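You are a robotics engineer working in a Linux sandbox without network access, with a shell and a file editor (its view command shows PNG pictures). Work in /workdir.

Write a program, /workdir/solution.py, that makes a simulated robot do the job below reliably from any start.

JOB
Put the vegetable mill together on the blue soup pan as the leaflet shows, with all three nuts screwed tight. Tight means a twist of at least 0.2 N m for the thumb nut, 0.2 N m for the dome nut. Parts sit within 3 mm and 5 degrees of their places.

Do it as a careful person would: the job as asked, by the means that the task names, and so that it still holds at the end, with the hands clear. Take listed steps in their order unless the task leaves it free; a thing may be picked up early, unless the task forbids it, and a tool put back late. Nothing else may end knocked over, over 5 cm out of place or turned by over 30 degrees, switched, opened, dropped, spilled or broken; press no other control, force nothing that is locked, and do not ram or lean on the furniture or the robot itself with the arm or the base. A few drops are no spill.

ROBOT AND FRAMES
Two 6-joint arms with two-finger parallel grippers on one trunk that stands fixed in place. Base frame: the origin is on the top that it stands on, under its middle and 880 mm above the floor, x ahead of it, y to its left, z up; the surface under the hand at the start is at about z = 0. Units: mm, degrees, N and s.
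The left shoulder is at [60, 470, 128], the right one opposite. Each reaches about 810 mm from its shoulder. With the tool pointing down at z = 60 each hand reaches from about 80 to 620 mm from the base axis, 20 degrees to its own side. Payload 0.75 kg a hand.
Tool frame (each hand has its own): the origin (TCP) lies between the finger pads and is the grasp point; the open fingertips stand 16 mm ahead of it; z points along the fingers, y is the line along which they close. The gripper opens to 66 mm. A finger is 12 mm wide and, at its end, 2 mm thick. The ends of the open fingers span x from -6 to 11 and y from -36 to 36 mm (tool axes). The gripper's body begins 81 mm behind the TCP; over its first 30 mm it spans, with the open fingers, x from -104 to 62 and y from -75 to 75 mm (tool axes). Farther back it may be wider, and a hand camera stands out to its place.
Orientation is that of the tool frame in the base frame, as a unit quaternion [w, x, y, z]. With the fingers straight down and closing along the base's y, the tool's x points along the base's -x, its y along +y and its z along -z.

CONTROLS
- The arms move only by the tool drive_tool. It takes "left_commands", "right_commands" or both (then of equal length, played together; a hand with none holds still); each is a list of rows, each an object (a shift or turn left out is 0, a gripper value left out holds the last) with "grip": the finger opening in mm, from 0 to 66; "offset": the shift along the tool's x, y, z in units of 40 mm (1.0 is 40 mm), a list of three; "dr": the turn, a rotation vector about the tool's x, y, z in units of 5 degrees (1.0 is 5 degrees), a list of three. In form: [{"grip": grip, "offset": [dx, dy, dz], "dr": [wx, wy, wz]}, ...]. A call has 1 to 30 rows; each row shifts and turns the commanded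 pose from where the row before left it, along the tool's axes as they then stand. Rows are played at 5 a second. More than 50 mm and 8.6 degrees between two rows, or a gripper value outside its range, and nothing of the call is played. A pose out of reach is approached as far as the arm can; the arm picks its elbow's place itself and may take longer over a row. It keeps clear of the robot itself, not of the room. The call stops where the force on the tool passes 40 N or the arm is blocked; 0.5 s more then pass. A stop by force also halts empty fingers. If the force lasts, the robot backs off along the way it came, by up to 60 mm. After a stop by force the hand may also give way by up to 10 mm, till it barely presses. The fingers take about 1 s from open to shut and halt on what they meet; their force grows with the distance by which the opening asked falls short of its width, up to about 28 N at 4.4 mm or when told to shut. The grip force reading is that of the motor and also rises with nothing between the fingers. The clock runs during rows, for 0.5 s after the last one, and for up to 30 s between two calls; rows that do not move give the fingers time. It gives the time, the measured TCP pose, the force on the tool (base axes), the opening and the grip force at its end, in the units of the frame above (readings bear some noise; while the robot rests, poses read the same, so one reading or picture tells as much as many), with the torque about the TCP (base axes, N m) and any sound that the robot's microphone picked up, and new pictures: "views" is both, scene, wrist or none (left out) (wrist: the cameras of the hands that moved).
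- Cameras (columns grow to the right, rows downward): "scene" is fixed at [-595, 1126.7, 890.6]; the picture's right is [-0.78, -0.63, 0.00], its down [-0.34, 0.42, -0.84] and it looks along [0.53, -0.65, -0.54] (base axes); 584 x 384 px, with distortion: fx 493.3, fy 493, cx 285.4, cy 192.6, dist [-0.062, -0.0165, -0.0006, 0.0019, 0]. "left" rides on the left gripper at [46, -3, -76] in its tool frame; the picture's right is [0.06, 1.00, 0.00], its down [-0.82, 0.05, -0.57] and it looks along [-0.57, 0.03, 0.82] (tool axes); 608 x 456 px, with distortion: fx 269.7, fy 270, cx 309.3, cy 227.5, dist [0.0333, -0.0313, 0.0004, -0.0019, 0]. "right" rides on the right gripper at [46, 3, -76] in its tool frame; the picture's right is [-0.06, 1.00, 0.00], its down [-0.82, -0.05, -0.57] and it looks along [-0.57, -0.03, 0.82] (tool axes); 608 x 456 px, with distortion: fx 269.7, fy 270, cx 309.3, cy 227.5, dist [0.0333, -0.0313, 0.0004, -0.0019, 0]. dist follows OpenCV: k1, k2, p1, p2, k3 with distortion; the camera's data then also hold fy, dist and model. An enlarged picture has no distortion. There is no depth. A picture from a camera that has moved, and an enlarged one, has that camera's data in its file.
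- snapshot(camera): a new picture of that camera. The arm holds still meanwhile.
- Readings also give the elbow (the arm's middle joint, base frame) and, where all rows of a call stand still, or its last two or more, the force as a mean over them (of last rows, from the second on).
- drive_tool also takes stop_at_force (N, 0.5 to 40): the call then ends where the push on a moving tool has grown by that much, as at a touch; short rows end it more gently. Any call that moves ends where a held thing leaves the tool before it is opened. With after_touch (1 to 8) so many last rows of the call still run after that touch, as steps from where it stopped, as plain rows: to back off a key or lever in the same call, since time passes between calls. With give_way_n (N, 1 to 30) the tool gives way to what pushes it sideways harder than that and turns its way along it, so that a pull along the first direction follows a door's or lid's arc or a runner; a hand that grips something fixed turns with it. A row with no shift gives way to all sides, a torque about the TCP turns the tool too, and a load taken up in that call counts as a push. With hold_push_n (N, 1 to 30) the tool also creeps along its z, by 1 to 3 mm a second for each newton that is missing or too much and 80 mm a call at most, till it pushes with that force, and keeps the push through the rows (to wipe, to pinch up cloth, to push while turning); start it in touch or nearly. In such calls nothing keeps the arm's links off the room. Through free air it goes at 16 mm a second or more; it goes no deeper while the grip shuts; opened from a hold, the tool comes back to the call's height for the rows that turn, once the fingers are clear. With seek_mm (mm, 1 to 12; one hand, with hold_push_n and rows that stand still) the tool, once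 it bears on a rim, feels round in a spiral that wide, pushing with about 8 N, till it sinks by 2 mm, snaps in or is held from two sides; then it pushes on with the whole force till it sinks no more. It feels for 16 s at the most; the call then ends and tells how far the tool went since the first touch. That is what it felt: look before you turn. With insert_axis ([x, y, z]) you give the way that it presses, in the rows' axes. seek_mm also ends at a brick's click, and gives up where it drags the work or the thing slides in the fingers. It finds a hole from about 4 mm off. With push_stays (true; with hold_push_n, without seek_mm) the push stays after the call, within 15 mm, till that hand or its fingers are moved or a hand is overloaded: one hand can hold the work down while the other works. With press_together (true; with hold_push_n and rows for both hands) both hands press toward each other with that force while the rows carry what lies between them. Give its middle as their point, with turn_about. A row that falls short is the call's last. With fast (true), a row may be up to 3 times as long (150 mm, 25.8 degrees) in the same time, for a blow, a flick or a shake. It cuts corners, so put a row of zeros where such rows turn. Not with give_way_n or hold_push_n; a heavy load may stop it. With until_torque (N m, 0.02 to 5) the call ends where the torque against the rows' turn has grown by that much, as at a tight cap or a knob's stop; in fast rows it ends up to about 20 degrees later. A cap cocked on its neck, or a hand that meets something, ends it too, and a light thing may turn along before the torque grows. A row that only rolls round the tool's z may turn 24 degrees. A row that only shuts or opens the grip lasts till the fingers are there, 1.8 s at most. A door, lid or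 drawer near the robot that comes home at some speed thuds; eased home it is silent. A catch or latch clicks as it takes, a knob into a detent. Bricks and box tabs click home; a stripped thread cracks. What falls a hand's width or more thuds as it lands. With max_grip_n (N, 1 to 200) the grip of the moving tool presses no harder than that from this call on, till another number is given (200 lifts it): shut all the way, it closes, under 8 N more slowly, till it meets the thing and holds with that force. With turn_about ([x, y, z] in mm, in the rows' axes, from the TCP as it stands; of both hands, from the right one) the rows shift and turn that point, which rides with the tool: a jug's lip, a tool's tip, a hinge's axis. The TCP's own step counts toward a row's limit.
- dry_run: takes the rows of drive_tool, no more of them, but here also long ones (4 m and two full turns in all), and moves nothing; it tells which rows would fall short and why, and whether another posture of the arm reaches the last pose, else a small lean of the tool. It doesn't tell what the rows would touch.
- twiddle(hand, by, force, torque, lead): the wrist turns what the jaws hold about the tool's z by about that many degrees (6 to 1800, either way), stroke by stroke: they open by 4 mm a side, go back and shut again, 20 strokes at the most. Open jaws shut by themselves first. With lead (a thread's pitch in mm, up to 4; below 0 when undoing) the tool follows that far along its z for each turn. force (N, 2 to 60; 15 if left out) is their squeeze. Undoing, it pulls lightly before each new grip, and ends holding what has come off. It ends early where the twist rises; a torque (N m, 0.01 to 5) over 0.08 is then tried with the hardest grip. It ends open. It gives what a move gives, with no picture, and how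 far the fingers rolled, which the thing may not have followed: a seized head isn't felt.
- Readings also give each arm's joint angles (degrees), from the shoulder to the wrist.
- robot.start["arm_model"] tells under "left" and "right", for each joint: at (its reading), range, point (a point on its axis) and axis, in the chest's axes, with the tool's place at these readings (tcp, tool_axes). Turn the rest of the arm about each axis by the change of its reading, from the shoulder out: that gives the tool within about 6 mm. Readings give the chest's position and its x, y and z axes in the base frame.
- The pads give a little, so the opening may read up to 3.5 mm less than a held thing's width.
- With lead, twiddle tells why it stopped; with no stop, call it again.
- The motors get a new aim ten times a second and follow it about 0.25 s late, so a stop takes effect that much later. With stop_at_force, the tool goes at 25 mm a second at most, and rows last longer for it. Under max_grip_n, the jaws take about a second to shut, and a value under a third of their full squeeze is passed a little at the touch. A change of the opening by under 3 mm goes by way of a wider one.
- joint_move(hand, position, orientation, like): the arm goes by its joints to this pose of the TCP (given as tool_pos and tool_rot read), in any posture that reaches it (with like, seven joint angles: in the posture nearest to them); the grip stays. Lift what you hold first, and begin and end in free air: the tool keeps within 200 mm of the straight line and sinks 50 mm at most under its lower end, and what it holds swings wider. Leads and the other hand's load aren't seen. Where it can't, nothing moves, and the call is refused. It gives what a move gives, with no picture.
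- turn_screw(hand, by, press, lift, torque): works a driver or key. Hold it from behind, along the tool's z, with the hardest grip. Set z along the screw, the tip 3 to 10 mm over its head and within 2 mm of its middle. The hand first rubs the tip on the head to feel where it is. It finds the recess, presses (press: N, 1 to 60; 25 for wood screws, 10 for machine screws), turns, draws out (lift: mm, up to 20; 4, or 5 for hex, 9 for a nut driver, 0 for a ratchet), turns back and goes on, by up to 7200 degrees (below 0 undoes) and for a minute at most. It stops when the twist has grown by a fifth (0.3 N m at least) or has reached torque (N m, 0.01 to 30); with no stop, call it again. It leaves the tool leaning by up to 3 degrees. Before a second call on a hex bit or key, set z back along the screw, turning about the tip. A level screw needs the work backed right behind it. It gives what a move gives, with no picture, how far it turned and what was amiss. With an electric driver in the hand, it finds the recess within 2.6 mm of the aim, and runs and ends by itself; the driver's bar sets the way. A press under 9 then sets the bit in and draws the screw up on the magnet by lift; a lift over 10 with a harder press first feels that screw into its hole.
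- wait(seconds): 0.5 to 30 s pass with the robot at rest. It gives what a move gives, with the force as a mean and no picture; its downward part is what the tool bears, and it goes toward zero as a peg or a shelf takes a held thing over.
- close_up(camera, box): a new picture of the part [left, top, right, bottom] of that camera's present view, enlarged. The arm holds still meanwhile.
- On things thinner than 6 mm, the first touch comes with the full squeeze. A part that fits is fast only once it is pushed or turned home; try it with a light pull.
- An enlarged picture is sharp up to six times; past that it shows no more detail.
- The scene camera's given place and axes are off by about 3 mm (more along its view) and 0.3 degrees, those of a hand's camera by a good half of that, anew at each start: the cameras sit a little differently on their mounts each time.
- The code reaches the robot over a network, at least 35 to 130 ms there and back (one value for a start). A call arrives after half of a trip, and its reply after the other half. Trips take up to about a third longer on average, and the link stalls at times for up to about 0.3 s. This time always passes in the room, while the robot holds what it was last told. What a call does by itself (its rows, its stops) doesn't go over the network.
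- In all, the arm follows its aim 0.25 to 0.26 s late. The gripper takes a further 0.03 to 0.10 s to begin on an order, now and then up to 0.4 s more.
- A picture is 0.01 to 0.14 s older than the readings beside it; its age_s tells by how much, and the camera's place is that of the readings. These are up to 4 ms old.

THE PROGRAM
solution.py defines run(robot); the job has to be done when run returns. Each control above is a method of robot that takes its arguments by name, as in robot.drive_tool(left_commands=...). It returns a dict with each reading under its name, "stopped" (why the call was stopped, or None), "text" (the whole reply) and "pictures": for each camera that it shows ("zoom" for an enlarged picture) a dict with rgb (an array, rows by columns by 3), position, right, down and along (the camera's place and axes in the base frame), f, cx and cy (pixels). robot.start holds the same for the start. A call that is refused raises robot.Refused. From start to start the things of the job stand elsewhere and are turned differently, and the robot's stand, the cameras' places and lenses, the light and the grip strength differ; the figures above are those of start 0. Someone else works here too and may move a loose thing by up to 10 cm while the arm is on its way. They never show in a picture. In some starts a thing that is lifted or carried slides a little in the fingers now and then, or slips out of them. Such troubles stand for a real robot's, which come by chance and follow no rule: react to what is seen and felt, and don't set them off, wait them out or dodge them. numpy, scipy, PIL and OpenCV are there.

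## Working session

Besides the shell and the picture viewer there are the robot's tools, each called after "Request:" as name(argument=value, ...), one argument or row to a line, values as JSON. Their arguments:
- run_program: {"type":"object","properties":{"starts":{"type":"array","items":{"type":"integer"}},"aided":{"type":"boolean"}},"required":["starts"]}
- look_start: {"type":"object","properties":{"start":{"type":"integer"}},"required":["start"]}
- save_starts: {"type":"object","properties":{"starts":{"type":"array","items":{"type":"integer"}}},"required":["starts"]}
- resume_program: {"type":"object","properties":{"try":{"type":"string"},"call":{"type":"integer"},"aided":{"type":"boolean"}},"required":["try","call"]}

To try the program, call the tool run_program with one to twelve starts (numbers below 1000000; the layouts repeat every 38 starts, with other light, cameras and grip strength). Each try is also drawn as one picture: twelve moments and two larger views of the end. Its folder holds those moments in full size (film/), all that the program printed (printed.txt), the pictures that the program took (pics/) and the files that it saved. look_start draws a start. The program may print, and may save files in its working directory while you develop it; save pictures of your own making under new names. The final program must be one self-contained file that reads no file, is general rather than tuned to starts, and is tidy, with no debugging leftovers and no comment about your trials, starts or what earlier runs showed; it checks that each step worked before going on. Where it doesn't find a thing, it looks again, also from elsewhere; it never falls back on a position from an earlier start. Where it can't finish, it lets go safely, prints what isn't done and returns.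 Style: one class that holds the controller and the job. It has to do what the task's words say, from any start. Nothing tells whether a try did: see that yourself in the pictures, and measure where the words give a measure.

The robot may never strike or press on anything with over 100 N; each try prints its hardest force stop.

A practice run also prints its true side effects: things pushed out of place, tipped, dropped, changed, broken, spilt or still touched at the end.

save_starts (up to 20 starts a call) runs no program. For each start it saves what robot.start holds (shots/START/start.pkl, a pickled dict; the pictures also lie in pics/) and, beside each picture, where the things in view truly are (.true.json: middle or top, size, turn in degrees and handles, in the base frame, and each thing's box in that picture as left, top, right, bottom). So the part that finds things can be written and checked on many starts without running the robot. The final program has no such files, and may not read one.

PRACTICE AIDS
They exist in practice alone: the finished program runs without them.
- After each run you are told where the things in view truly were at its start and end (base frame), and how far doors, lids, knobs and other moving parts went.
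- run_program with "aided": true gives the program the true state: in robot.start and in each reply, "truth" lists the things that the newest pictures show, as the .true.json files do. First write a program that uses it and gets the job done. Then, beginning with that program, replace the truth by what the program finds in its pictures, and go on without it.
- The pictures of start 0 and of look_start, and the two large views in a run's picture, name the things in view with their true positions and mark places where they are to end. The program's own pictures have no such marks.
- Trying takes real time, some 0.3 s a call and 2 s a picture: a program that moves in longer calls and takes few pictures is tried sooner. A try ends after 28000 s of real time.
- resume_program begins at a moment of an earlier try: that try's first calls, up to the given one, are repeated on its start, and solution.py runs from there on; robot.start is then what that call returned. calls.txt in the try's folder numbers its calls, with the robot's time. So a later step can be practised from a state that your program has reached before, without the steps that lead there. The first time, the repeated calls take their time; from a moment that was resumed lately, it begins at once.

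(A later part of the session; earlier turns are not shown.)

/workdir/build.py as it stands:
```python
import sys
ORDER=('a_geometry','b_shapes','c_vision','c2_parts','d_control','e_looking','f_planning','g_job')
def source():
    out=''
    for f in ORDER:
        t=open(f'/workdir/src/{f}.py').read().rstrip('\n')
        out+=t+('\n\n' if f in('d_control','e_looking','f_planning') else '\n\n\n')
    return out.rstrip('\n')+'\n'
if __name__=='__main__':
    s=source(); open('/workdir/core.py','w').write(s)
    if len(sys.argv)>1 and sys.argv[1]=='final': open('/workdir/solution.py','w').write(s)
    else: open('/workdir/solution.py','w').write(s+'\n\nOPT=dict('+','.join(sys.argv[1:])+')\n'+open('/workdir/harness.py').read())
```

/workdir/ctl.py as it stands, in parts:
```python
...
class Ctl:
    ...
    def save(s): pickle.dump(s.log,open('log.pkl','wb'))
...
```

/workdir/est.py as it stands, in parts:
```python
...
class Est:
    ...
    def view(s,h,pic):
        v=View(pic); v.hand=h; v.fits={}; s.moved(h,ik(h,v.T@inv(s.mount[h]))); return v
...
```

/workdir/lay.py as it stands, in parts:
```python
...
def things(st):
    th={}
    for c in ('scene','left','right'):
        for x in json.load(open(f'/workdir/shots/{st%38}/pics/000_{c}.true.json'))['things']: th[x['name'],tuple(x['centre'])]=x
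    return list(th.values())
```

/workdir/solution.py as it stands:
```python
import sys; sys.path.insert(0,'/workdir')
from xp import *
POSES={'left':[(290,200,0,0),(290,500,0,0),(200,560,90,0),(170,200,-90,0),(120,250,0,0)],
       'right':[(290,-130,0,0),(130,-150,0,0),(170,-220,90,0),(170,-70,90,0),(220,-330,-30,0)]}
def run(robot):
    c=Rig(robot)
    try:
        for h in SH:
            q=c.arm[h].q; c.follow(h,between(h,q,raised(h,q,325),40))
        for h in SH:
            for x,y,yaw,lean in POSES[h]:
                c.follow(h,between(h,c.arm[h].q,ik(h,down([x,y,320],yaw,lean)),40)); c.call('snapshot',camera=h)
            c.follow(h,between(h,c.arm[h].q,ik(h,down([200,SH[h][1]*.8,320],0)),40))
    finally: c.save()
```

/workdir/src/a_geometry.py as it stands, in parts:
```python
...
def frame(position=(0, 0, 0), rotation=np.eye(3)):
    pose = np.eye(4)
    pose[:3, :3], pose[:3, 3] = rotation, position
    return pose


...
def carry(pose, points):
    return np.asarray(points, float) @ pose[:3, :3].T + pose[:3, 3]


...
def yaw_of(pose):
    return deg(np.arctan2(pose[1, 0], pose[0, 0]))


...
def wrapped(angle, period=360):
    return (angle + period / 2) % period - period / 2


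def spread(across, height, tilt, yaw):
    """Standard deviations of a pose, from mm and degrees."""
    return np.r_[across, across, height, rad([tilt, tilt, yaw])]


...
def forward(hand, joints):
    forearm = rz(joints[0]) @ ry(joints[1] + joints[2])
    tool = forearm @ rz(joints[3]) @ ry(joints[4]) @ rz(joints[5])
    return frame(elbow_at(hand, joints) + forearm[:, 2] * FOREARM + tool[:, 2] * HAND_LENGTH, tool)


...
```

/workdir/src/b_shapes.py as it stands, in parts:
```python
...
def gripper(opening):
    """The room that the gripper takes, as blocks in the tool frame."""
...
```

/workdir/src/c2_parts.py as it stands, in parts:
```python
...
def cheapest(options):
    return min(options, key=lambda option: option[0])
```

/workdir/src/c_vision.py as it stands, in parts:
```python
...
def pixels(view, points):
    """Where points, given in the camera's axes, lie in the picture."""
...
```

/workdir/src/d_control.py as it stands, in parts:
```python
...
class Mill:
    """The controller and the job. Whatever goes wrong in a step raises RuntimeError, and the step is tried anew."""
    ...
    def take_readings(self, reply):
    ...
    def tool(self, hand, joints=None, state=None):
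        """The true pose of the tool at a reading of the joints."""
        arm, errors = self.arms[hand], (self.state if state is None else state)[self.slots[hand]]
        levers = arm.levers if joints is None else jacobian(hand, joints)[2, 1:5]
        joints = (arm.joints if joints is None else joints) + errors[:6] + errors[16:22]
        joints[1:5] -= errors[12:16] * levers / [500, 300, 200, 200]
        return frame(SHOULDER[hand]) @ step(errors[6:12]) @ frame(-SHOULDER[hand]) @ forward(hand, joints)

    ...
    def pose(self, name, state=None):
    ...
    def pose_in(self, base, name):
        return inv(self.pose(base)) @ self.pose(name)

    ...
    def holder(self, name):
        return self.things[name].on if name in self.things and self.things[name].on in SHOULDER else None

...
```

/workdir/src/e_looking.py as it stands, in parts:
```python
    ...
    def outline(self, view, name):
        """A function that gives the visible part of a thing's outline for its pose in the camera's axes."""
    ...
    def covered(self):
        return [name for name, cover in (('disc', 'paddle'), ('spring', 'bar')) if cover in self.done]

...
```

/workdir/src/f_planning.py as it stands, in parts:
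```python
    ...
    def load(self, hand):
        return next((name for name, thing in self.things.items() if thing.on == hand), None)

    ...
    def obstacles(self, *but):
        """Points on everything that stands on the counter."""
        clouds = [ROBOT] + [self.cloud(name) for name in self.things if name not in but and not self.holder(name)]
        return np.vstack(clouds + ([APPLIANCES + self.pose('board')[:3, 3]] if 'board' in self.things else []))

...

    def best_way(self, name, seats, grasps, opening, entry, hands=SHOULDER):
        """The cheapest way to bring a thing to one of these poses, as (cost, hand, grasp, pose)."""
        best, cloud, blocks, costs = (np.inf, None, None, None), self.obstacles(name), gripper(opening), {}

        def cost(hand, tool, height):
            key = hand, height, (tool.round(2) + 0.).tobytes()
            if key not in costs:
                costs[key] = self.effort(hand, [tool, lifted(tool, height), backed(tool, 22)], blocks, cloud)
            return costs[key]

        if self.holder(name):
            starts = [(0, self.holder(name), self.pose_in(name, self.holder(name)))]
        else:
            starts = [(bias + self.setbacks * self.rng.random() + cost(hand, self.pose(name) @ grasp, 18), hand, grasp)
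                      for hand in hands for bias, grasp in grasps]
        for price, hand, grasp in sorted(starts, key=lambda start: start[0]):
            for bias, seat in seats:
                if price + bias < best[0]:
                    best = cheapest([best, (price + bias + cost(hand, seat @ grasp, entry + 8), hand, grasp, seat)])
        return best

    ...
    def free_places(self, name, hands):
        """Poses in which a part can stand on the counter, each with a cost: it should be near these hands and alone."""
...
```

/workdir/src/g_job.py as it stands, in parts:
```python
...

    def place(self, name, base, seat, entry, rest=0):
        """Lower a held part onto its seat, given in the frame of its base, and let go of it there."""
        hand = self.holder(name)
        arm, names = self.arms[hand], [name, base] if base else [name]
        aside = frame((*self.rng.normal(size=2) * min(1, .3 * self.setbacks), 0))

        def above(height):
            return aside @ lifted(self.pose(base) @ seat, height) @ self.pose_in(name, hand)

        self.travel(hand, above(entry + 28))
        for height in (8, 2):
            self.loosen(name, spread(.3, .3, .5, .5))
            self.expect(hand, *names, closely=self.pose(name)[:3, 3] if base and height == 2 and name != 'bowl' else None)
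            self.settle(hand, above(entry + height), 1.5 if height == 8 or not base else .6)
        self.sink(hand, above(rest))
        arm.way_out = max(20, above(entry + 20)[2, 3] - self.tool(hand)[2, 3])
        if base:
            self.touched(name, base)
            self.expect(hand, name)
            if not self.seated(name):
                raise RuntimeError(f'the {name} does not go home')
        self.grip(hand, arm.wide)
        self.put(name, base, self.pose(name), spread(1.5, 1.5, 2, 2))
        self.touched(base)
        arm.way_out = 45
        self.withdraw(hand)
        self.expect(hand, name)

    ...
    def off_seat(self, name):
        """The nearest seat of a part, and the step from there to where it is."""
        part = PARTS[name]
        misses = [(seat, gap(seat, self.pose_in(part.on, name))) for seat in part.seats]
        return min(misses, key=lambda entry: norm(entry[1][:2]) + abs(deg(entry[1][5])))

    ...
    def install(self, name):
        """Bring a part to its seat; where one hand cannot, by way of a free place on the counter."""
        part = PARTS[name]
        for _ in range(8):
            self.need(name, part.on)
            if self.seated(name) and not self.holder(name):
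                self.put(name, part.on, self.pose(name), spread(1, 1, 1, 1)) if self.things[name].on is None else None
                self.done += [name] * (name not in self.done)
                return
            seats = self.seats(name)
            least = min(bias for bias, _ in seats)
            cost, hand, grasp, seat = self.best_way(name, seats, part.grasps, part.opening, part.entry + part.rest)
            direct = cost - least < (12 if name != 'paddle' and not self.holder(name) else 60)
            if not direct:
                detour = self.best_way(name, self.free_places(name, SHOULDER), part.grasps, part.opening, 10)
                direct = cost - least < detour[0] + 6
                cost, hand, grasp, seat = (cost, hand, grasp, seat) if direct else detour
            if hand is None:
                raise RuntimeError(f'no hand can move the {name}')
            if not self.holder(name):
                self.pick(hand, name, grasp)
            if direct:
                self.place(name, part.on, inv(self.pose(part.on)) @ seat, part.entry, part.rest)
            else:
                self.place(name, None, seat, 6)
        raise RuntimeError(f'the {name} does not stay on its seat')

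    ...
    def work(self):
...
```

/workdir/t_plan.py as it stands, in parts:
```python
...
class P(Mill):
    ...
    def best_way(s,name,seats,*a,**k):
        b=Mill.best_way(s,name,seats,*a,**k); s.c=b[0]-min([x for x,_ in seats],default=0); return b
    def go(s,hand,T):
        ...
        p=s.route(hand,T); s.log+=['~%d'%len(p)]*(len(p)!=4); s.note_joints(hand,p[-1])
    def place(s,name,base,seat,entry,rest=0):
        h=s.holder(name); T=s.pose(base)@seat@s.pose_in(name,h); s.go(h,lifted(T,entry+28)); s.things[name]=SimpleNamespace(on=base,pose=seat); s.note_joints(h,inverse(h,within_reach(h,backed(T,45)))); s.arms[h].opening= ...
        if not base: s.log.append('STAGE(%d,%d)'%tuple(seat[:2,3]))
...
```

```bash
cd /workdir; cat > harness.py <<'E'
import os,pickle,sys,time,traceback
from PIL import Image
NAMES={'vegetable mill leaflet':'leaflet','enamel soup pan':'pan','sieve disc':'disc','cross bar':'bar','mill parts board':'board','mill bowl':'bowl','mill paddle':'paddle','thumb nut':'nut','dome nut':'dome','mill spring':'spring','mill crank':'crank'}
def truth_pose(x):
    R=rz(rad(x['yaw'])); p=np.array([*x['centre'][:2],x['foot_top_z'][0]]); n=NAMES[x['name']]
    p=p+R@{'bowl':[0,44.3,0],'crank':[-33.3,0,0],'leaflet':[0,-96,0]}.get(n,[0,0,0])
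    return frame(p,R@rz(np.pi/2) if n=='board' else R)
def F(v,d=1): return '('+' '.join(f'{x:.{d}f}' for x in np.ravel(v))+')'
def G6(g): return F(np.r_[g[:3],deg(g[3:])])
class Stop(Exception): pass
class Dev(Mill):
    def __init__(s,robot):
        s.n=0; s.base=0; s.first=0; s.truth=[]; s.out=open('out.txt','w'); os.makedirs('o',exist_ok=True); os.makedirs('ck',exist_ok=True); s.t0=time.process_time(); s.bad=[]; s.clock=0
        if OPT.get('ck'):
            s.__dict__.update(pickle.load(open('/workdir/'+OPT['ck'],'rb'))); s.robot=robot
            for a in s.arms.values(): a.view.rgb=a.view.smooth=None
            s.take_readings(robot.start)
        else: Mill.__init__(s,robot)
    def say(s,*a): print(s.n,*a,file=s.out,flush=True)
    def mark(s):
        d={k:v for k,v in s.__dict__.items() if k not in('robot','out','t0','bad')}
        d['arms']={h:SimpleNamespace(**{**vars(a),'view':SimpleNamespace(**{**vars(a.view),'rgb':None,'smooth':None,'fields':{},'colours':None})}) for h,a in s.arms.items()}
        pickle.dump(d,open(f'ck/{s.n}.pkl','wb'))
    def steps(s): return Mill.steps(s)[s.first:OPT.get('last',99)]
    def attempt(s,action,*args):
        names=[x[1:] for x in Mill.steps(s)]
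        if (action,*args) in names: s.first=names.index((action,*args))
        elif OPT.get('stay'): return
        def logged(*a):
            s.mark(); s.say('STEP',action.__name__,*a,'try',s.setbacks,'clock',round(s.clock),'cpu',round(time.process_time()-s.t0))
            try: action(*a)
            except RuntimeError as e:
                s.say('TROUBLE',e,'@',[f.name for f in traceback.extract_tb(e.__traceback__)][1:]); s.bad.append(str(e))
                if len(s.bad)>OPT.get('bad',99): raise Stop
                raise
        return Mill.attempt(s,logged,*args)
    def call(s,control,**k):
        try: r=Mill.call(s,control,**k)
        except RuntimeError as e: s.say('REFUSED',control,e.__cause__); raise
        s.n+=1; s.clock=r.get('clock',s.clock); s.reply=r if False else None
        if 'truth' in r and r.get('pictures'): s.truth=r['truth']
        extra=[l for l in r.get('text','').split('\n') if l and not l.startswith(('left_','right_','chest','clock')) and 'picture' not in l]
        if control in('drive_tool','joint_move') and (r.get('stopped') or any(w in l for l in extra for w in('sound','hear','reach','crack','thud'))): s.say('  TEXT',' | '.join(extra)[:260])
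        for h in SHOULDER:
            if h+'_contact_force' in r: s.__dict__['f_'+h]=np.array(r[h+'_contact_force'])
        return r
    def picture(s,hand,at=None,times=3):
        v=Mill.picture(s,hand,at,times); v.n=s.n; s.views=getattr(s,'views',[])+[v]; return v
    def flush(s,tag,names=()):
        for v in s.__dict__.pop('views',[]):
            im=np.clip(v.rgb,0,255).astype('u1').copy()
            for m in s.things:
                if m in s.covered() and m not in names: continue
                P=inv(s.eye(v.hand))@s.pose(m); X=s.outline(v,m)(P)
                for u in pixels(v,carry(P,X[:,:3])).round().astype(int): im[u[1],u[0]]=(0,255,0) if v.fits.get(m,0)>=FITS else (255,0,255)
            Image.fromarray(im).save(f'o/{v.n:04}.jpg',quality=92,subsampling=0)
            s.say(' ',tag,v.n,v.hand[0],' '.join(f"{'*'*(m in names)}{m.replace(' ','')[:4]}:{q*100:.0f}" for m,q in v.fits.items()))
        for m in names:
            if m in s.things: s.cmp(m)
    def true(s,m):
        T=[(norm(truth_pose(x)[:3,3]-s.pose(m)[:3,3]),truth_pose(x),x) for x in s.truth if NAMES.get(x['name'])==m.rstrip(' 12')]
        return min(T,key=lambda t:t[0])[1:] if T else (None,None)
    def cmp(s,m):
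        O,x=s.true(m)
        if O is not None:
            E=s.pose(m); s.say('     cmp',m,'est-true',F(E[:3,3]-O[:3,3]),'yaw %.0f'%wrapped(yaw_of(E)-yaw_of(O),180)*(len(LOOKS[m].yaws)>1),'tilt %.1f/%s'%(deg(np.arccos(min(1,E[2,2]))),x['tilt']),'true',F(O[:3,3],0),x['yaw'])
    def look(s,hand,*names,closely=None):
        r=Mill.look(s,hand,*names,closely=closely); s.flush('look',names); return r
    def survey(s,hand,wanted):
        had=set(s.things); Mill.survey(s,hand,wanted); s.flush('survey',[m for m in s.things if m not in had])
    def find_turn(s,hand,angles):
        try: Mill.find_turn(s,hand,angles)
        finally: s.flush('turn',['crank'])
    def route(s,hand,goal):
        t=time.process_time(); p=Mill.route(s,hand,goal); s.say('  route',hand[0],F(goal[:3,3],0),'z',[int(forward(hand,q)[2,3]) for q in p],'q',F(deg(p[-1]),0),'%.1fs'%(time.process_time()-t)); return p
    def best_way(s,name,*a,**k):
        b=Mill.best_way(s,name,*a,**k); s.say('  way',name,'%.1f'%b[0],b[1],*([F(b[2][:3,3],0),'lean %.0f'%deg(np.arccos(min(1,-b[2][2,2]))),F(b[3][:3,3],0)] if b[1] else [])); return b
    def off(s,hand,T):
        A=s.tool(hand); return G6(np.r_[A[:3,3]-T[:3,3],Rotation.from_matrix(A[:3,:3]@T[:3,:3].T).as_rotvec()])
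    def settle(s,hand,tool,within=.7):
        n=s.n; Mill.settle(s,hand,tool,within); s.say('  settle',s.n-n,s.off(hand,tool))
    def close_on(s,hand,name,width):
        try: Mill.close_on(s,hand,name,width)
        finally: s.say('  closed',name,s.arms[hand].opening)
    def pick(s,hand,name,grasp):
        Mill.pick(s,hand,name,grasp); s.say('  INHAND',name,G6(gap(inv(grasp),s.pose_in(hand,name))))
    def sink(s,hand,goal):
        s.trace=[]; Mill.sink(s,hand,goal); s.say('  SINK',s.off(hand,goal),' '.join('%.1f/%.0f'%(z-goal[2,3],f) for z,f in s.trace[-9:])); s.trace=None
    def glide(s,hand,tool,*a,**k):
        Mill.glide(s,hand,tool,*a,**k)
        if getattr(s,'trace',None) is not None: s.trace.append((s.tool(hand)[2,3],s.__dict__['f_'+hand][2]))
    def seated(s,name):
        r=Mill.seated(s,name); g=s.off_seat(name)[1]
        if norm(g[:3])<60: s.say('  seated',name,r,G6(g))
        return r
    def roll(s,hand,angle,*a,**k):
        r=Mill.roll(s,hand,angle,*a,**k)
        if angle>-20: s.say('  roll %.0f'%angle,'stop'*r,'q %.0f'%deg(s.arms[hand].joints[5]),'twist %.2f'%s.arms[hand].twist)
        return r
    def slide(s,name,goal,*a):
        s.say('  SLIDE',name,G6(gap(goal,s.pose_in(s.things[name].on,name)))); Mill.slide(s,name,goal,*a); s.say('  SLID',name,G6(gap(goal,s.pose_in(s.things[name].on,name))))
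def run(robot):
    m=Dev(robot)
    try: m.work()
    except Stop: pass
    except Exception: m.say(traceback.format_exc()); print(traceback.format_exc()[-400:])
    m.say('END clock',round(m.clock),'cpu',round(time.process_time()-m.t0),*[f'\n   {n} {G6(m.off_seat(n)[1])}' for n in m.done if n in m.things])
E
(python3 t_plan.py $(seq 1 18) > /tmp/a.txt 2>&1 &  python3 t_plan.py $(seq 19 37) > /tmp/b.txt 2>&1; wait); cat /tmp/a.txt /tmp/b.txt | sed 's/STAGE([^)]*)/S/g' | grep -E 'FAIL|inf|~|DRAG|/[0-9][0-9]|Error' | cut -c1-200
```

```text
1 11s bo:l30/0 ease 0.1 di:l0/0 pa:l30/3 sp:r15/1 ~3 S sp:l0/0 ba:r0/0 S ba:l0/0 nu1:l15/1 nu2:r30/2 cr:l30/12 do:r15/1 S do:l0/0 hold 0.0 slide 0
3 9s bo:l30/0 ease 0.1 di:l0/0 pa:l15/1 ~3 ~3 sp:r30/2 ~3 S sp:l0/0 ba:l30/5 nu1:l0/0 nu2:l0/0 cr:l30/10 do:l0/0 hold 0.1 slide 0
5 9s bo:l30/0 ease 0.1 di:l0/0 pa:l15/1 sp:r30/2 S sp:l0/0 ba:l30/3 nu1:l30/2 nu2:l30/9 cr:l30/3 do:l0/0 ~3 hold 0.1 slide 0
6 9s DRAG(-7,-42)/1 bo:l30/0 ease 2.1 di:l15/3 ~5 pa:l0/1 sp:l15/1 ba:l0/0 nu1:l15/1 ~3 nu2:l0/0 cr:l15/1 do:l0/0 hold 2.1 slide 0
7 10s bo:l30/0 ease 0.4 di:l0/0 pa:l15/4 ~3 sp:r30/2 S sp:l0/0 ba:r0/0 S ba:l0/0 nu1:r30/2 ~3 nu2:r15/1 S nu2:l0/0 cr:l0/3 do:l30/3 hold 0.1 slide 0
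8 9s bo:l30/0 ease 0.4 di:l0/0 pa:l0/1 ~3 sp:r15/2 S sp:l0/0 ba:l15/1 nu1:l30/4 nu2:l30/2 cr:l0/0 do:l30/2 ~3 hold 0.2 slide 0
9 10s bo:l30/0 ease 1.0 di:l15/3 pa:l30/3 ~3 sp:r30/2 S sp:l0/0 ba:r0/0 S ba:l0/0 nu1:r30/6 ~3 nu2:l15/1 cr:r30/11 do:r0/0 S do:l0/0 hold 0.0 slide 0
11 10s bo:l30/0 ease 0.1 di:l0/0 pa:l15/1 ~3 ~3 sp:r30/2 ~3 S sp:l0/0 ba:l30/5 nu1:l0/0 nu2:l0/0 cr:l30/10 do:l0/0 hold 0.1 slide 0
12 11s DRAG(-21,37)/0 bo:l30/0 ease 0.3 di:l15/3 pa:l30/4 sp:r30/2 S sp:l0/0 ba:r0/0 S ba:l0/0 nu1:l15/1 nu2:l15/1 cr:r30/3 S cr:l0/1 do:r15/1 S do:l0/0 hold 0.0 slide 0
14 11s bo:l30/0 ease 0.1 di:l0/0 pa:l15/1 ~3 ~3 sp:r15/1 S sp:l0/0 ba:l30/5 ~3 nu1:r15/1 ~3 S nu1:l0/0 nu2:l0/0 ~3 cr:l15/4 ~3 do:l30/2 hold 0.1 slide 0
15 9s bo:l30/0 ease 0.4 di:l0/0 pa:l0/1 ~3 sp:r30/3 ~3 S sp:l0/0 ba:l15/1 nu1:l30/3 nu2:l30/3 cr:l30/4 do:l30/2 ~3 hold 0.2 slide 0
16 8s bo:l30/0 ease 0.1 ~3 di:l0/2 ~3 pa:l30/3 ~3 ~3 sp:r30/4 S sp:l0/0 ba:r0/2 S ba:r0/2 S ba:r0/2 S ba:r0/2 S ba:r0/2 S ba:r0/2 S ba:r0/2 S ba:r0/2 S FAIL the bar does not stay on its seat
18 9s bo:l30/0 ease 0.1 di:l0/0 pa:l15/1 ~3 sp:r15/1 S sp:l0/0 ba:l30/5 ~3 nu1:r15/1 S nu1:l0/0 nu2:l0/0 cr:l30/10 do:l0/0 hold 0.1 slide 0
19 9s DRAG(-7,-42)/1 bo:l30/0 ease 4.5 di:l0/0 pa:l0/0 ba:l0/0 nu1:l15/1 ~3 ~3 nu2:l15/1 ~3 cr:l0/0 do:l15/1 ~3 hold 4.1 slide 0
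20 7s bo:l30/0 ease 4.5 di:l0/0 pa:l0/0 ~3 sp:l30/2 ba:l0/0 nu1:l0/0 cr:l30/3 do:l0/0 hold 5.1 slide 0
21 8s DRAG(-7,-42)/0 bo:l30/0 ease 3.8 di:l0/0 pa:l0/0 ~3 sp:l15/1 ba:l0/0 ~3 nu1:l15/1 ~3 nu2:l0/0 cr:l30/3 do:l15/1 ~3 hold 4.4 slide 0
22 9s bo:l30/0 ease 0.1 di:l0/0 pa:l15/1 ~3 sp:r15/1 S sp:l0/0 ba:l30/8 ~3 nu1:r15/1 S nu1:l0/0 nu2:l30/2 cr:l0/0 do:l30/2 hold 0.1 slide 0
23 11s bo:l30/0 ease 0.4 di:l0/0 pa:l15/4 ~3 ~3 sp:r30/2 S sp:l0/0 ba:r0/0 S ba:l0/0 ~3 nu1:r30/2 ~3 ~3 nu2:r15/1 S nu2:l0/0 cr:r0/0 S cr:l0/0 do:r0/0 S do:l0/1 hold 0.1 slide 0
24 9s bo:l30/0 ease 0.1 di:l0/0 pa:l15/1 ~3 ~3 sp:r30/2 ~3 S sp:l0/0 ba:l30/5 nu1:l30/3 nu2:l30/4 cr:l0/0 do:l15/1 hold 0.1 slide 0
25 8s bo:l30/0 ease 0.7 di:l0/0 pa:l0/0 sp:l30/2 ba:l0/0 nu1:l15/1 nu2:l15/1 cr:l30/3 ~3 do:l0/0 ~3 hold 0.7 slide 0
26 11s bo:l30/0 ease 0.1 di:l0/0 pa:l15/2 ~3 sp:r15/1 ~3 S sp:l0/0 ba:r0/0 S ba:l0/0 nu1:r30/2 nu2:l15/1 cr:l30/11 do:l30/2 hold 0.0 slide 0
27 10s bo:l30/0 ease 0.1 di:l0/0 pa:l30/2 ~3 sp:r15/1 S sp:l0/0 ba:r0/0 S ba:l0/0 nu1:r30/3 ~3 nu2:r15/1 ~3 S nu2:l0/0 cr:l30/11 do:l15/1 hold 0.1 slide 0
28 9s DRAG(-21,37)/0 bo:l30/0 ease 0.7 di:l0/0 pa:l30/5 ~3 sp:r15/1 S sp:l0/0 ba:r0/0 S ba:l0/0 nu1:l15/1 nu2:l15/1 cr:r30/3 S cr:l0/0 do:l30/2 hold 0.0 slide 0
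29 12s bo:l30/0 ease 0.0 di:l0/0 pa:l15/1 ~3 sp:r15/1 ~3 S sp:l0/0 ba:r0/0 S ba:l0/0 nu1:r15/1 S nu1:l0/0 nu2:r15/1 S nu2:l0/0 cr:l30/10 do:l30/6 hold 0.0 slide 0
30 11s bo:l30/0 ease 0.1 di:l0/0 pa:l15/2 ~3 sp:r30/2 S sp:l0/1 ba:r0/0 S ba:l0/0 nu1:r30/2 ~3 nu2:r15/1 S nu2:l0/0 cr:l30/10 ~3 do:r15/2 ~3 S do:l0/0 hold 0.0 slide 0
31 8s bo:l30/2 ease 0.1 di:l0/0 pa:l15/1 ~3 ~3 sp:r15/1 S sp:l0/0 ba:l30/5 nu1:l30/2 nu2:l30/6 cr:l0/0 do:l15/1 hold 0.1 slide 0
32 9s DRAG(-21,37)/0 bo:l30/0 ease 0.3 di:l15/3 pa:l30/4 sp:r15/1 S sp:l0/0 ba:r0/0 S ba:l0/0 nu1:l0/1 nu2:r30/2 cr:l0/3 ~3 do:l0/0 hold 0.0 slide 0
33 9s bo:l30/0 ease 3.9 di:l0/0 pa:l0/0 sp:l30/2 ba:l0/0 nu1:l15/1 ~3 nu2:l0/0 cr:l30/3 do:l30/2 ~3 hold 3.9 slide 0
34 8s bo:l30/0 ease 0.4 di:l0/0 pa:l15/4 ~3 ~3 sp:r30/2 S sp:l0/0 ba:r0/0 S ba:l0/0 nu1:r30/2 ~3 nu2:l15/1 cr:l30/11 do:l0/0 hold 0.1 slide 0
35 10s bo:l30/0 ease 0.1 di:l0/0 pa:l15/1 ~3 ~3 sp:r15/1 S sp:l0/0 ba:l30/5 ~3 nu1:r15/1 S nu1:l0/0 nu2:l0/0 cr:l30/10 do:l15/1 hold 0.1 slide 0
36 6s bo:l30/0 ease 0.2 di:l0/0 pa:l15/1 ~3 sp:r30/2 S sp:l0/0 ba:l30/5 ~3 nu1:l30/5 cr:l30/10 do:l0/0 hold 0.1 slide 0
37 9s DRAG(-32,27)/0 bo:l30/0 ease 0.4 di:l15/3 pa:l30/4 ~5 sp:r15/1 ~3 S sp:l0/0 ba:r0/0 S ba:l0/0 nu1:r30/2 nu2:r15/1 ~3 S nu2:l0/0 cr:r30/3 S cr:l0/1 hold 0.0 slide 0
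```

```bash
cd /workdir; python3 - <<'E'
s=open('src/f_planning.py').read()
s=s.replace('''    def best_way(self, name, seats, grasps, opening, entry, hands=SHOULDER):
        """The cheapest way to bring a thing to one of these poses, as (cost, hand, grasp, pose)."""
        best, cloud, blocks, costs = (np.inf, None, None, None), self.obstacles(name), gripper(opening), {}
''','''    def best_way(self, name, seats, grasps, opening, entry, origin=None):
        """The cheapest way to bring a thing, from where it is or from origin, to one of these poses, each given with a
        cost of its own. Gives (cost, hand, grasp, pose)."""
        best, cloud, blocks, costs = (np.inf, None, None, None), self.obstacles(name), gripper(opening), {}
        least = min([bias for bias, _ in seats], default=0)
''')
s=s.replace('''        if self.holder(name):
            starts = [(0, self.holder(name), self.pose_in(name, self.holder(name)))]
        else:
            starts = [(bias + self.setbacks * self.rng.random() + cost(hand, self.pose(name) @ grasp, 18), hand, grasp)
                      for hand in hands for bias, grasp in grasps]
''','''        if origin is None and self.holder(name):
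            starts = [(-least, self.holder(name), self.pose_in(name, self.holder(name)))]
        else:
            origin = self.pose(name) if origin is None else origin
            starts = [(bias - least + self.setbacks * self.rng.random() + cost(hand, origin @ grasp, 18), hand, grasp)
                      for hand in SHOULDER for bias, grasp in grasps]
''')
s+='''
    def next_move(self, name):
        """How to move a part next, as (hand, grasp, base, pose): onto its seat, or, where one hand can hardly do that,
        onto a free place on the counter."""
        part, seats = PARTS[name], self.seats(name)
        hold, detour = (part.grasps, part.opening), 50 if name in ('bowl', 'paddle') or self.holder(name) else 4
        cost, hand, grasp, seat = self.best_way(name, seats, *hold, part.entry + part.rest)
        best, places = (cost, hand, grasp, part.on, seat), self.free_places(name, SHOULDER) if cost > detour else []
        for tries in range(30):
            first, hand, grasp, place = self.best_way(name, places, *hold, 10)
            if first + detour + tries >= best[0]:
                break
            second = self.best_way(name, seats, *hold, part.entry + part.rest, place)[0]
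            best = cheapest([best, (first + detour + second, hand, grasp, None, place)])
            places = [(bias, other) for bias, other in places if norm(other[:3, 3] - place[:3, 3]) > 1
                      or len(part.seats) < 3 and other is not place]
        if best[1] is None:
            raise RuntimeError(f'no hand can move the {name}')
        return best[1:]
'''
open('src/f_planning.py','w').write(s)
s=open('src/g_job.py').read()
a=s.index("            seats = self.seats(name)\n"); b=s.index("        raise RuntimeError(f'the {name} does not stay")
s=s[:a]+'''            hand, grasp, base, seat = self.next_move(name)
            if not self.holder(name):
                self.pick(hand, name, grasp)
            self.place(name, base, inv(self.pose(base)) @ seat)
'''+s[b:]
s=s.replace('''    def place(self, name, base, seat, entry, rest=0):
        """Lower a held part onto its seat, given in the frame of its base, and let go of it there."""
        hand = self.holder(name)
''','''    def place(self, name, base, seat):
        """Lower a held part onto its seat, given in the frame of its base or of the counter, and let go of it there."""
        hand, (entry, rest) = self.holder(name), (PARTS[name].entry, PARTS[name].rest) if base else (6, 0)
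''').replace("self.place(name, None, seat, 6)","self.place(name, None, seat)")
s=s.replace('''                self.put(name, part.on, self.pose(name), spread(1, 1, 1, 1)) if self.things[name].on is None else None
''','''                if self.things[name].on is None:
                    self.put(name, part.on, self.pose(name), spread(1, 1, 1, 1))
''')
open('src/g_job.py','w').write(s)
s=open('t_plan.py').read()
s=s.replace("def place(s,name,base,seat,entry,rest=0):\n","def place(s,name,base,seat):\n        entry=PARTS[name].entry if base else 6\n")
s=s.replace("s.c=b[0]-min([x for x,_ in seats],default=0); return b","s.c=b[0] if s.c is None else s.c; return b\n    def next_move(s,n): s.c=None; return Mill.next_move(s,n)\n    c=0")
open('t_plan.py','w').write(s)
E
(python3 t_plan.py 1 3 5 10 > /tmp/a.txt 2>&1 &  python3 t_plan.py 16 22 29 0 > /tmp/b.txt 2>&1; wait); cat /tmp/a.txt /tmp/b.txt | sed 's/~[0-9] //g' | cut -c1-230; python3 build.py last=1 stay=1
```

```text
1 19s bo:l30/0 ease 0.1 di:l0/0 pa:l30/3 sp:r15/inf STAGE(120,60) sp:l0/0 ba:r0/inf STAGE(120,60) ba:l0/0 nu1:l15/1 nu2:r30/2 cr:r30/12 STAGE(120,-60) cr:l0/0 do:r15/inf STAGE(120,-60) do:l0/0 hold 0.0 slide 0
3 17s bo:l30/0 ease 0.1 di:l0/0 pa:l15/1 sp:r30/inf STAGE(90,90) sp:l0/0 ba:r15/5 STAGE(90,120) ba:l0/0 nu1:l0/0 nu2:l0/0 cr:r30/10 STAGE(120,60) cr:l0/0 do:l0/0 hold 0.1 slide 0
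5 15s bo:l30/0 ease 0.1 di:l0/0 pa:l15/1 sp:r30/inf STAGE(90,90) sp:l0/0 ba:l30/3 nu1:l30/2 nu2:r30/9 STAGE(90,90) nu2:l0/0 cr:l30/3 do:l0/0 hold 0.1 slide 0
10 12s bo:l30/0 ease 1.5 di:l0/0 pa:l0/0 sp:l30/2 ba:l0/0 nu1:l15/1 nu2:l15/1 cr:l15/9 do:l15/1 hold 1.5 slide 0
16 24s bo:l30/0 ease 0.1 di:l0/2 pa:l30/3 sp:r30/inf STAGE(150,-30) sp:l0/0 ba:r0/inf STAGE(90,-180) ba:l30/2 nu1:r30/inf STAGE(150,-30) nu1:l0/0 nu2:r15/6 STAGE(150,-30) nu2:l0/0 cr:l15/1 do:l0/0 hold 0.1 slide 0
22 15s bo:l30/0 ease 0.1 di:l0/0 pa:l15/1 sp:r15/inf STAGE(120,60) sp:l0/0 ba:l30/8 nu1:r15/inf STAGE(120,60) nu1:l0/0 nu2:l30/2 cr:l0/0 do:l30/2 hold 0.1 slide 0
29 24s bo:l30/0 ease 0.0 di:l0/0 pa:l15/1 sp:r15/inf STAGE(90,-60) sp:l0/0 ba:r0/inf STAGE(120,60) ba:l0/0 nu1:r15/inf STAGE(90,-60) nu1:l0/0 nu2:r15/inf STAGE(90,-60) nu2:l0/0 cr:r30/10 STAGE(90,-60) cr:l0/0 do:r0/6 STAGE(90,-90)
0 19s bo:l30/0 ease 0.1 di:l0/0 pa:l15/1 sp:r15/inf STAGE(120,60) sp:l0/0 ba:r0/5 STAGE(120,60) ba:l0/0 nu1:r15/inf STAGE(120,60) nu1:l0/0 nu2:r0/4 STAGE(120,60) nu2:l0/0 cr:l15/3 do:l30/2 hold 0.1 slide 0
```

Request:
run_program(
  starts=[0,12,19,14],
  aided=true,
)

```text
start 0: the program ran to its end; ended at 100 s after 57 calls; force stops 0; side effects: none; picture: runs/030_start0/film.png
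truly, at the start (base frame, mm): enamel soup pan middle [360.0, 220.0, 43.0], turned -90.0 degrees; mill bowl middle [313.0, 549.0, 47.0], turned -154.0 degrees; sieve disc middle [288.0, 20.0, 18.0], turned 90.0 degrees; mill paddle middle [432.0, 20.0, 62.0], turned 90.0 degrees; mill spring middle [475.0, -138.0, 29.0], turned 90.0 degrees; cross bar middle [360.0, -83.0, 25.0], turned 0.0 degrees; mill crank middle [88.0, -71.0, 25.0], turned -55.0 degrees; thumb nut middle [428.0, -138.0, 17.0], turned 90.0 degrees; thumb nut middle [380.0, -138.0, 17.0], turned 90.0 degrees; dome nut middle [242.0, -132.0, 19.0], turned -36.0 degrees; mill parts board middle [360.0, -38.0, 13.0], turned -90.0 degrees; switch middle [552.0, -232.0, 22.0], turned to -7.0 degrees (shut -7.0, open 7.0); vegetable mill leaflet middle [322.0, -421.0, 133.0], turned -96.0 degrees; lid middle [669.0, -220.0, 120.0], turned to -0.0 degrees (shut 0.0, open 88.0); switch middle [614.0, 242.0, 20.0], turned to -7.0 degrees (shut -7.0, open 7.0); reamer middle [670.0, 40.0, 171.0], turned to 0.0 degrees (shut 0.0, open 90.0)
truly, at the end (base frame, mm): enamel soup pan middle [360.0, 220.0, 43.0], turned -90.0 degrees; mill bowl middle [313.0, 549.0, 47.0], turned -154.0 degrees; sieve disc middle [288.0, 20.0, 18.0], turned 90.0 degrees; mill paddle middle [432.0, 20.0, 62.0], turned 90.0 degrees; mill spring middle [475.0, -138.0, 29.0], turned 90.0 degrees; cross bar middle [360.0, -83.0, 25.0], turned 0.0 degrees; mill crank middle [88.0, -71.0, 25.0], turned -55.0 degrees; thumb nut middle [428.0, -138.0, 17.0], turned 90.0 degrees; thumb nut middle [380.0, -138.0, 17.0], turned 90.0 degrees; dome nut middle [242.0, -132.0, 19.0], turned -36.0 degrees; vegetable mill leaflet middle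 [322.0, -421.0, 133.0], turned -96.0 degrees
truly, parts that move: switch turns from -7 (shut) to 7 (open) degrees: -7 at the start, -7 to -7 on the way, -7 at the end; lid turns from 0 (shut) to 88 (open) degrees: -0 at the start, -0 to -0 on the way, -0 at the end; switch turns from -7 (shut) to 7 (open) degrees: -7 at the start, -7 to -7 on the way, -7 at the end; reamer turns from 0 (shut) to 90 (open) degrees: 0 at the start, 0 to 0 on the way, 0 at the end; switch turns from -7 (shut) to 7 (open) degrees: -7 at the start, -7 to -7 on the way, -7 at the end; arm turns from 80 (shut) to 0 (open) degrees: 79.9 at the start, 79.9 to 79.9 on the way, 79.9 at the end; lever turns from 0 (shut) to 85 (open) degrees: 0.1 at the start, 0.1 to 0.1 on the way, 0.1 at the end; fourth upper bench drawer from the left slides from 0 (shut) to 405 (open) mm: 0 at the start, 0 to 0 on the way, 0 at the end

start 12: the program ran to its end; ended at 140 s after 85 calls; force stops 0; side effects: none; picture: runs/030_start12/film.png
truly, at the start (base frame, mm): enamel soup pan middle [360.0, 120.0, 43.0], turned -90.0 degrees; mill bowl middle [376.0, 413.0, 47.0], turned -171.0 degrees; sieve disc middle [288.0, -80.0, 18.0], turned 90.0 degrees; mill paddle middle [432.0, -80.0, 62.0], turned 90.0 degrees; mill spring middle [475.0, -238.0, 29.0], turned 90.0 degrees; cross bar middle [360.0, -183.0, 25.0], turned 0.0 degrees; mill crank middle [267.0, -238.0, 34.0], turned -180.0 degrees; thumb nut middle [175.0, -134.0, 8.0], turned 106.0 degrees; thumb nut middle [60.0, -77.0, 8.0], turned 101.0 degrees; dome nut middle [336.0, -238.0, 19.0], turned 90.0 degrees; vegetable mill leaflet middle [367.0, -498.0, 133.0], turned -95.0 degrees; mill parts board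 middle [360.0, -138.0, 13.0], turned -90.0 degrees; lid middle [669.0, -320.0, 120.0], turned to -0.0 degrees (shut 0.0, open 88.0); reamer middle [670.0, -60.0, 171.0], turned to 0.0 degrees (shut 0.0, open 90.0); egg cooker middle [664.0, -320.0, 37.0], turned -90.0 degrees; switch middle [614.0, 142.0, 20.0], turned to -7.0 degrees (shut -7.0, open 7.0)
truly, at the end (base frame, mm): enamel soup pan middle [360.0, 120.0, 43.0], turned -90.0 degrees; mill bowl middle [376.0, 413.0, 47.0], turned -171.0 degrees; sieve disc middle [288.0, -80.0, 18.0], turned 90.0 degrees; mill paddle middle [432.0, -80.0, 62.0], turned 90.0 degrees; mill spring middle [475.0, -238.0, 29.0], turned 90.0 degrees; cross bar middle [360.0, -183.0, 25.0], turned 0.0 degrees; mill crank middle [267.0, -238.0, 34.0], turned -180.0 degrees; thumb nut middle [175.0, -134.0, 8.0], turned 106.0 degrees; thumb nut middle [60.0, -77.0, 8.0], turned 101.0 degrees; dome nut middle [336.0, -238.0, 19.0], turned 90.0 degrees; mill parts board middle [360.0, -138.0, 13.0], turned -90.0 degrees; lever middle [412.0, 720.0, 189.0], turned to 0.1 degrees (shut 0.0, open 85.0); third upper bench drawer from the left middle [163.0, -67.0, -126.0], slid to 0.0 (shut 0.0, open 405.0)
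truly, parts that move: lid turns from 0 (shut) to 88 (open) degrees: -0 at the start, -0 to -0 on the way, -0 at the end; reamer turns from 0 (shut) to 90 (open) degrees: 0 at the start, 0 to 0 on the way, 0 at the end; switch turns from -7 (shut) to 7 (open) degrees: -7 at the start, -7 to -7 on the way, -7 at the end; arm turns from 80 (shut) to 0 (open) degrees: 79.9 at the start, 79.9 to 79.9 on the way, 79.9 at the end; lever turns from 0 (shut) to 85 (open) degrees: 0.1 at the start, 0.1 to 0.1 on the way, 0.1 at the end; sandwich press switch turns from -7 (shut) to 7 (open) degrees: -7 at the start, -7 to -7 on the way, -7 at the end; third upper bench drawer from the left slides from 0 (shut) to 405 (open) mm: 0 at the start, 0 to 0 on the way, 0 at the end

start 19: the program ran to its end; ended at 58 s after 46 calls; force stops 0; side effects: none; picture: runs/030_start19/film.png
truly, at the start (base frame, mm): enamel soup pan middle [333.0, 379.0, 43.0], turned -87.0 degrees; mill bowl middle [174.0, 682.0, 47.0], turned -97.0 degrees; sieve disc middle [238.0, 170.0, 18.0], turned 90.0 degrees; mill paddle middle [365.0, 146.0, 58.0], turned 180.0 degrees; cross bar middle [310.0, 67.0, 25.0], turned 0.0 degrees; mill crank middle [115.0, 42.0, 25.0], turned 176.0 degrees; thumb nut middle [378.0, 12.0, 17.0], turned 90.0 degrees; thumb nut middle [330.0, 12.0, 17.0], turned 90.0 degrees; dome nut middle [244.0, 17.0, 19.0], turned 102.0 degrees; vegetable mill leaflet middle [306.0, -251.0, 133.0], turned -88.0 degrees; lid middle [617.0, -370.0, 94.0], turned to -0.0 degrees (shut 0.0, open 100.0); waffle iron middle [607.0, -370.0, 43.0], turned -90.0 degrees; mill parts board middle [310.0, 112.0, 13.0], turned -90.0 degrees
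truly, at the end (base frame, mm): enamel soup pan middle [333.0, 379.0, 43.0], turned -87.0 degrees; mill bowl middle [174.0, 682.0, 47.0], turned -97.0 degrees; sieve disc middle [238.0, 170.0, 18.0], turned 90.0 degrees; mill paddle middle [365.0, 146.0, 58.0], turned 180.0 degrees; mill spring middle [425.0, 12.0, 29.0], turned 90.0 degrees; cross bar middle [310.0, 67.0, 25.0], turned 0.0 degrees; mill crank middle [115.0, 42.0, 25.0], turned 176.0 degrees; thumb nut middle [378.0, 12.0, 17.0], turned 90.0 degrees; thumb nut middle [330.0, 12.0, 17.0], turned 90.0 degrees; dome nut middle [244.0, 17.0, 19.0], turned 102.0 degrees; mill parts board middle [310.0, 112.0, 13.0], turned -90.0 degrees; vegetable mill leaflet middle [306.0, -251.0, 133.0], turned -88.0 degrees; third upper bench drawer from the left middle [113.0, 183.0, -126.0], slid to 0.0 (shut 0.0, open 405.0); switch middle [502.0, -82.0, 22.0], turned to -7.0 degrees (shut -7.0, open 7.0); reamer middle [620.0, 190.0, 171.0], turned to 0.0 degrees (shut 0.0, open 90.0)
truly, parts that move: lid turns from 0 (shut) to 100 (open) degrees: -0 at the start, -0 to -0 on the way, -0 at the end; third upper bench drawer from the left slides from 0 (shut) to 405 (open) mm: 0 at the start, 0 to 0 on the way, 0 at the end; switch turns from -7 (shut) to 7 (open) degrees: -7 at the start, -7 to -7 on the way, -7 at the end; reamer turns from 0 (shut) to 90 (open) degrees: 0 at the start, 0 to 0 on the way, 0 at the end; arm turns from 80 (shut) to 0 (open) degrees: 79.9 at the start, 79.9 to 79.9 on the way, 79.9 at the end; fourth upper bench drawer from the left slides from 0 (shut) to 405 (open) mm: 0 at the start, 0 to 0 on the way, 0 at the end; lid turns from 0 (shut) to 100 (open) degrees: -0 at the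 start, -0 to -0 on the way, -0 at the end; lid turns from 0 (shut) to 88 (open) degrees: -0 at the start, -0 to -0 on the way, -0 at the end

start 14: the program ran to its end; ended at 66 s after 42 calls; force stops 0; side effects: none; picture: runs/030_start14/film.png
truly, at the start (base frame, mm): enamel soup pan middle [374.0, 239.0, 43.0], turned -92.0 degrees; mill bowl middle [379.0, 557.0, 47.0], turned -12.0 degrees; sieve disc middle [169.0, 67.0, 14.0], turned -169.0 degrees; mill paddle middle [432.0, 20.0, 62.0], turned 90.0 degrees; mill spring middle [475.0, -138.0, 29.0], turned 90.0 degrees; cross bar middle [360.0, -83.0, 25.0], turned 0.0 degrees; mill crank middle [111.0, -125.0, 25.0], turned -11.0 degrees; thumb nut middle [428.0, -138.0, 17.0], turned 90.0 degrees; thumb nut middle [333.0, 1.0, 17.0], turned -2.0 degrees; dome nut middle [294.0, -127.0, 19.0], turned 63.0 degrees; mill parts board middle [360.0, -38.0, 13.0], turned -90.0 degrees; switch middle [552.0, -232.0, 22.0], turned to -7.0 degrees (shut -7.0, open 7.0); vegetable mill leaflet middle [358.0, -401.0, 133.0], turned -93.0 degrees; reamer middle [670.0, 40.0, 171.0], turned to 0.0 degrees (shut 0.0, open 90.0); lid middle [669.0, -220.0, 120.0], turned to -0.0 degrees (shut 0.0, open 88.0); citrus press middle [641.0, 40.0, 108.0], turned -90.0 degrees
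truly, at the end (base frame, mm): enamel soup pan middle [374.0, 239.0, 43.0], turned -92.0 degrees; mill bowl middle [379.0, 557.0, 47.0], turned -12.0 degrees; sieve disc middle [169.0, 67.0, 14.0], turned -169.0 degrees; mill paddle middle [432.0, 20.0, 62.0], turned 90.0 degrees; mill spring middle [475.0, -138.0, 29.0], turned 90.0 degrees; cross bar middle [360.0, -83.0, 25.0], turned 0.0 degrees; mill crank middle [111.0, -125.0, 25.0], turned -11.0 degrees; thumb nut middle [428.0, -138.0, 17.0], turned 90.0 degrees; thumb nut middle [333.0, 1.0, 17.0], turned -2.0 degrees; dome nut middle [294.0, -127.0, 19.0], turned 63.0 degrees; mill parts board middle [360.0, -38.0, 13.0], turned -90.0 degrees; vegetable mill leaflet middle [358.0, -401.0, 133.0], turned -93.0 degrees; switch middle [552.0, -232.0, 22.0], turned to -7.0 degrees (shut -7.0, open 7.0)
truly, parts that move: switch turns from -7 (shut) to 7 (open) degrees: -7 at the start, -7 to -7 on the way, -7 at the end; reamer turns from 0 (shut) to 90 (open) degrees: 0 at the start, 0 to 0 on the way, 0 at the end; lid turns from 0 (shut) to 88 (open) degrees: -0 at the start, -0 to -0 on the way, -0 at the end; switch turns from -7 (shut) to 7 (open) degrees: -7 at the start, -7 to -7 on the way, -7 at the end; switch turns from -7 (shut) to 7 (open) degrees: -7 at the start, -7 to -7 on the way, -7 at the end; lever turns from 0 (shut) to 85 (open) degrees: 0.1 at the start, 0.1 to 0.1 on the way, 0.1 at the end; sandwich press switch turns from -7 (shut) to 7 (open) degrees: -7 at the start, -7 to -7 on the way, -7 at the end; fourth upper bench drawer from the left slides from 0 (shut) to 405 (open) mm: 0 at the start, 0 to 0 on the way, 0 at the end
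```

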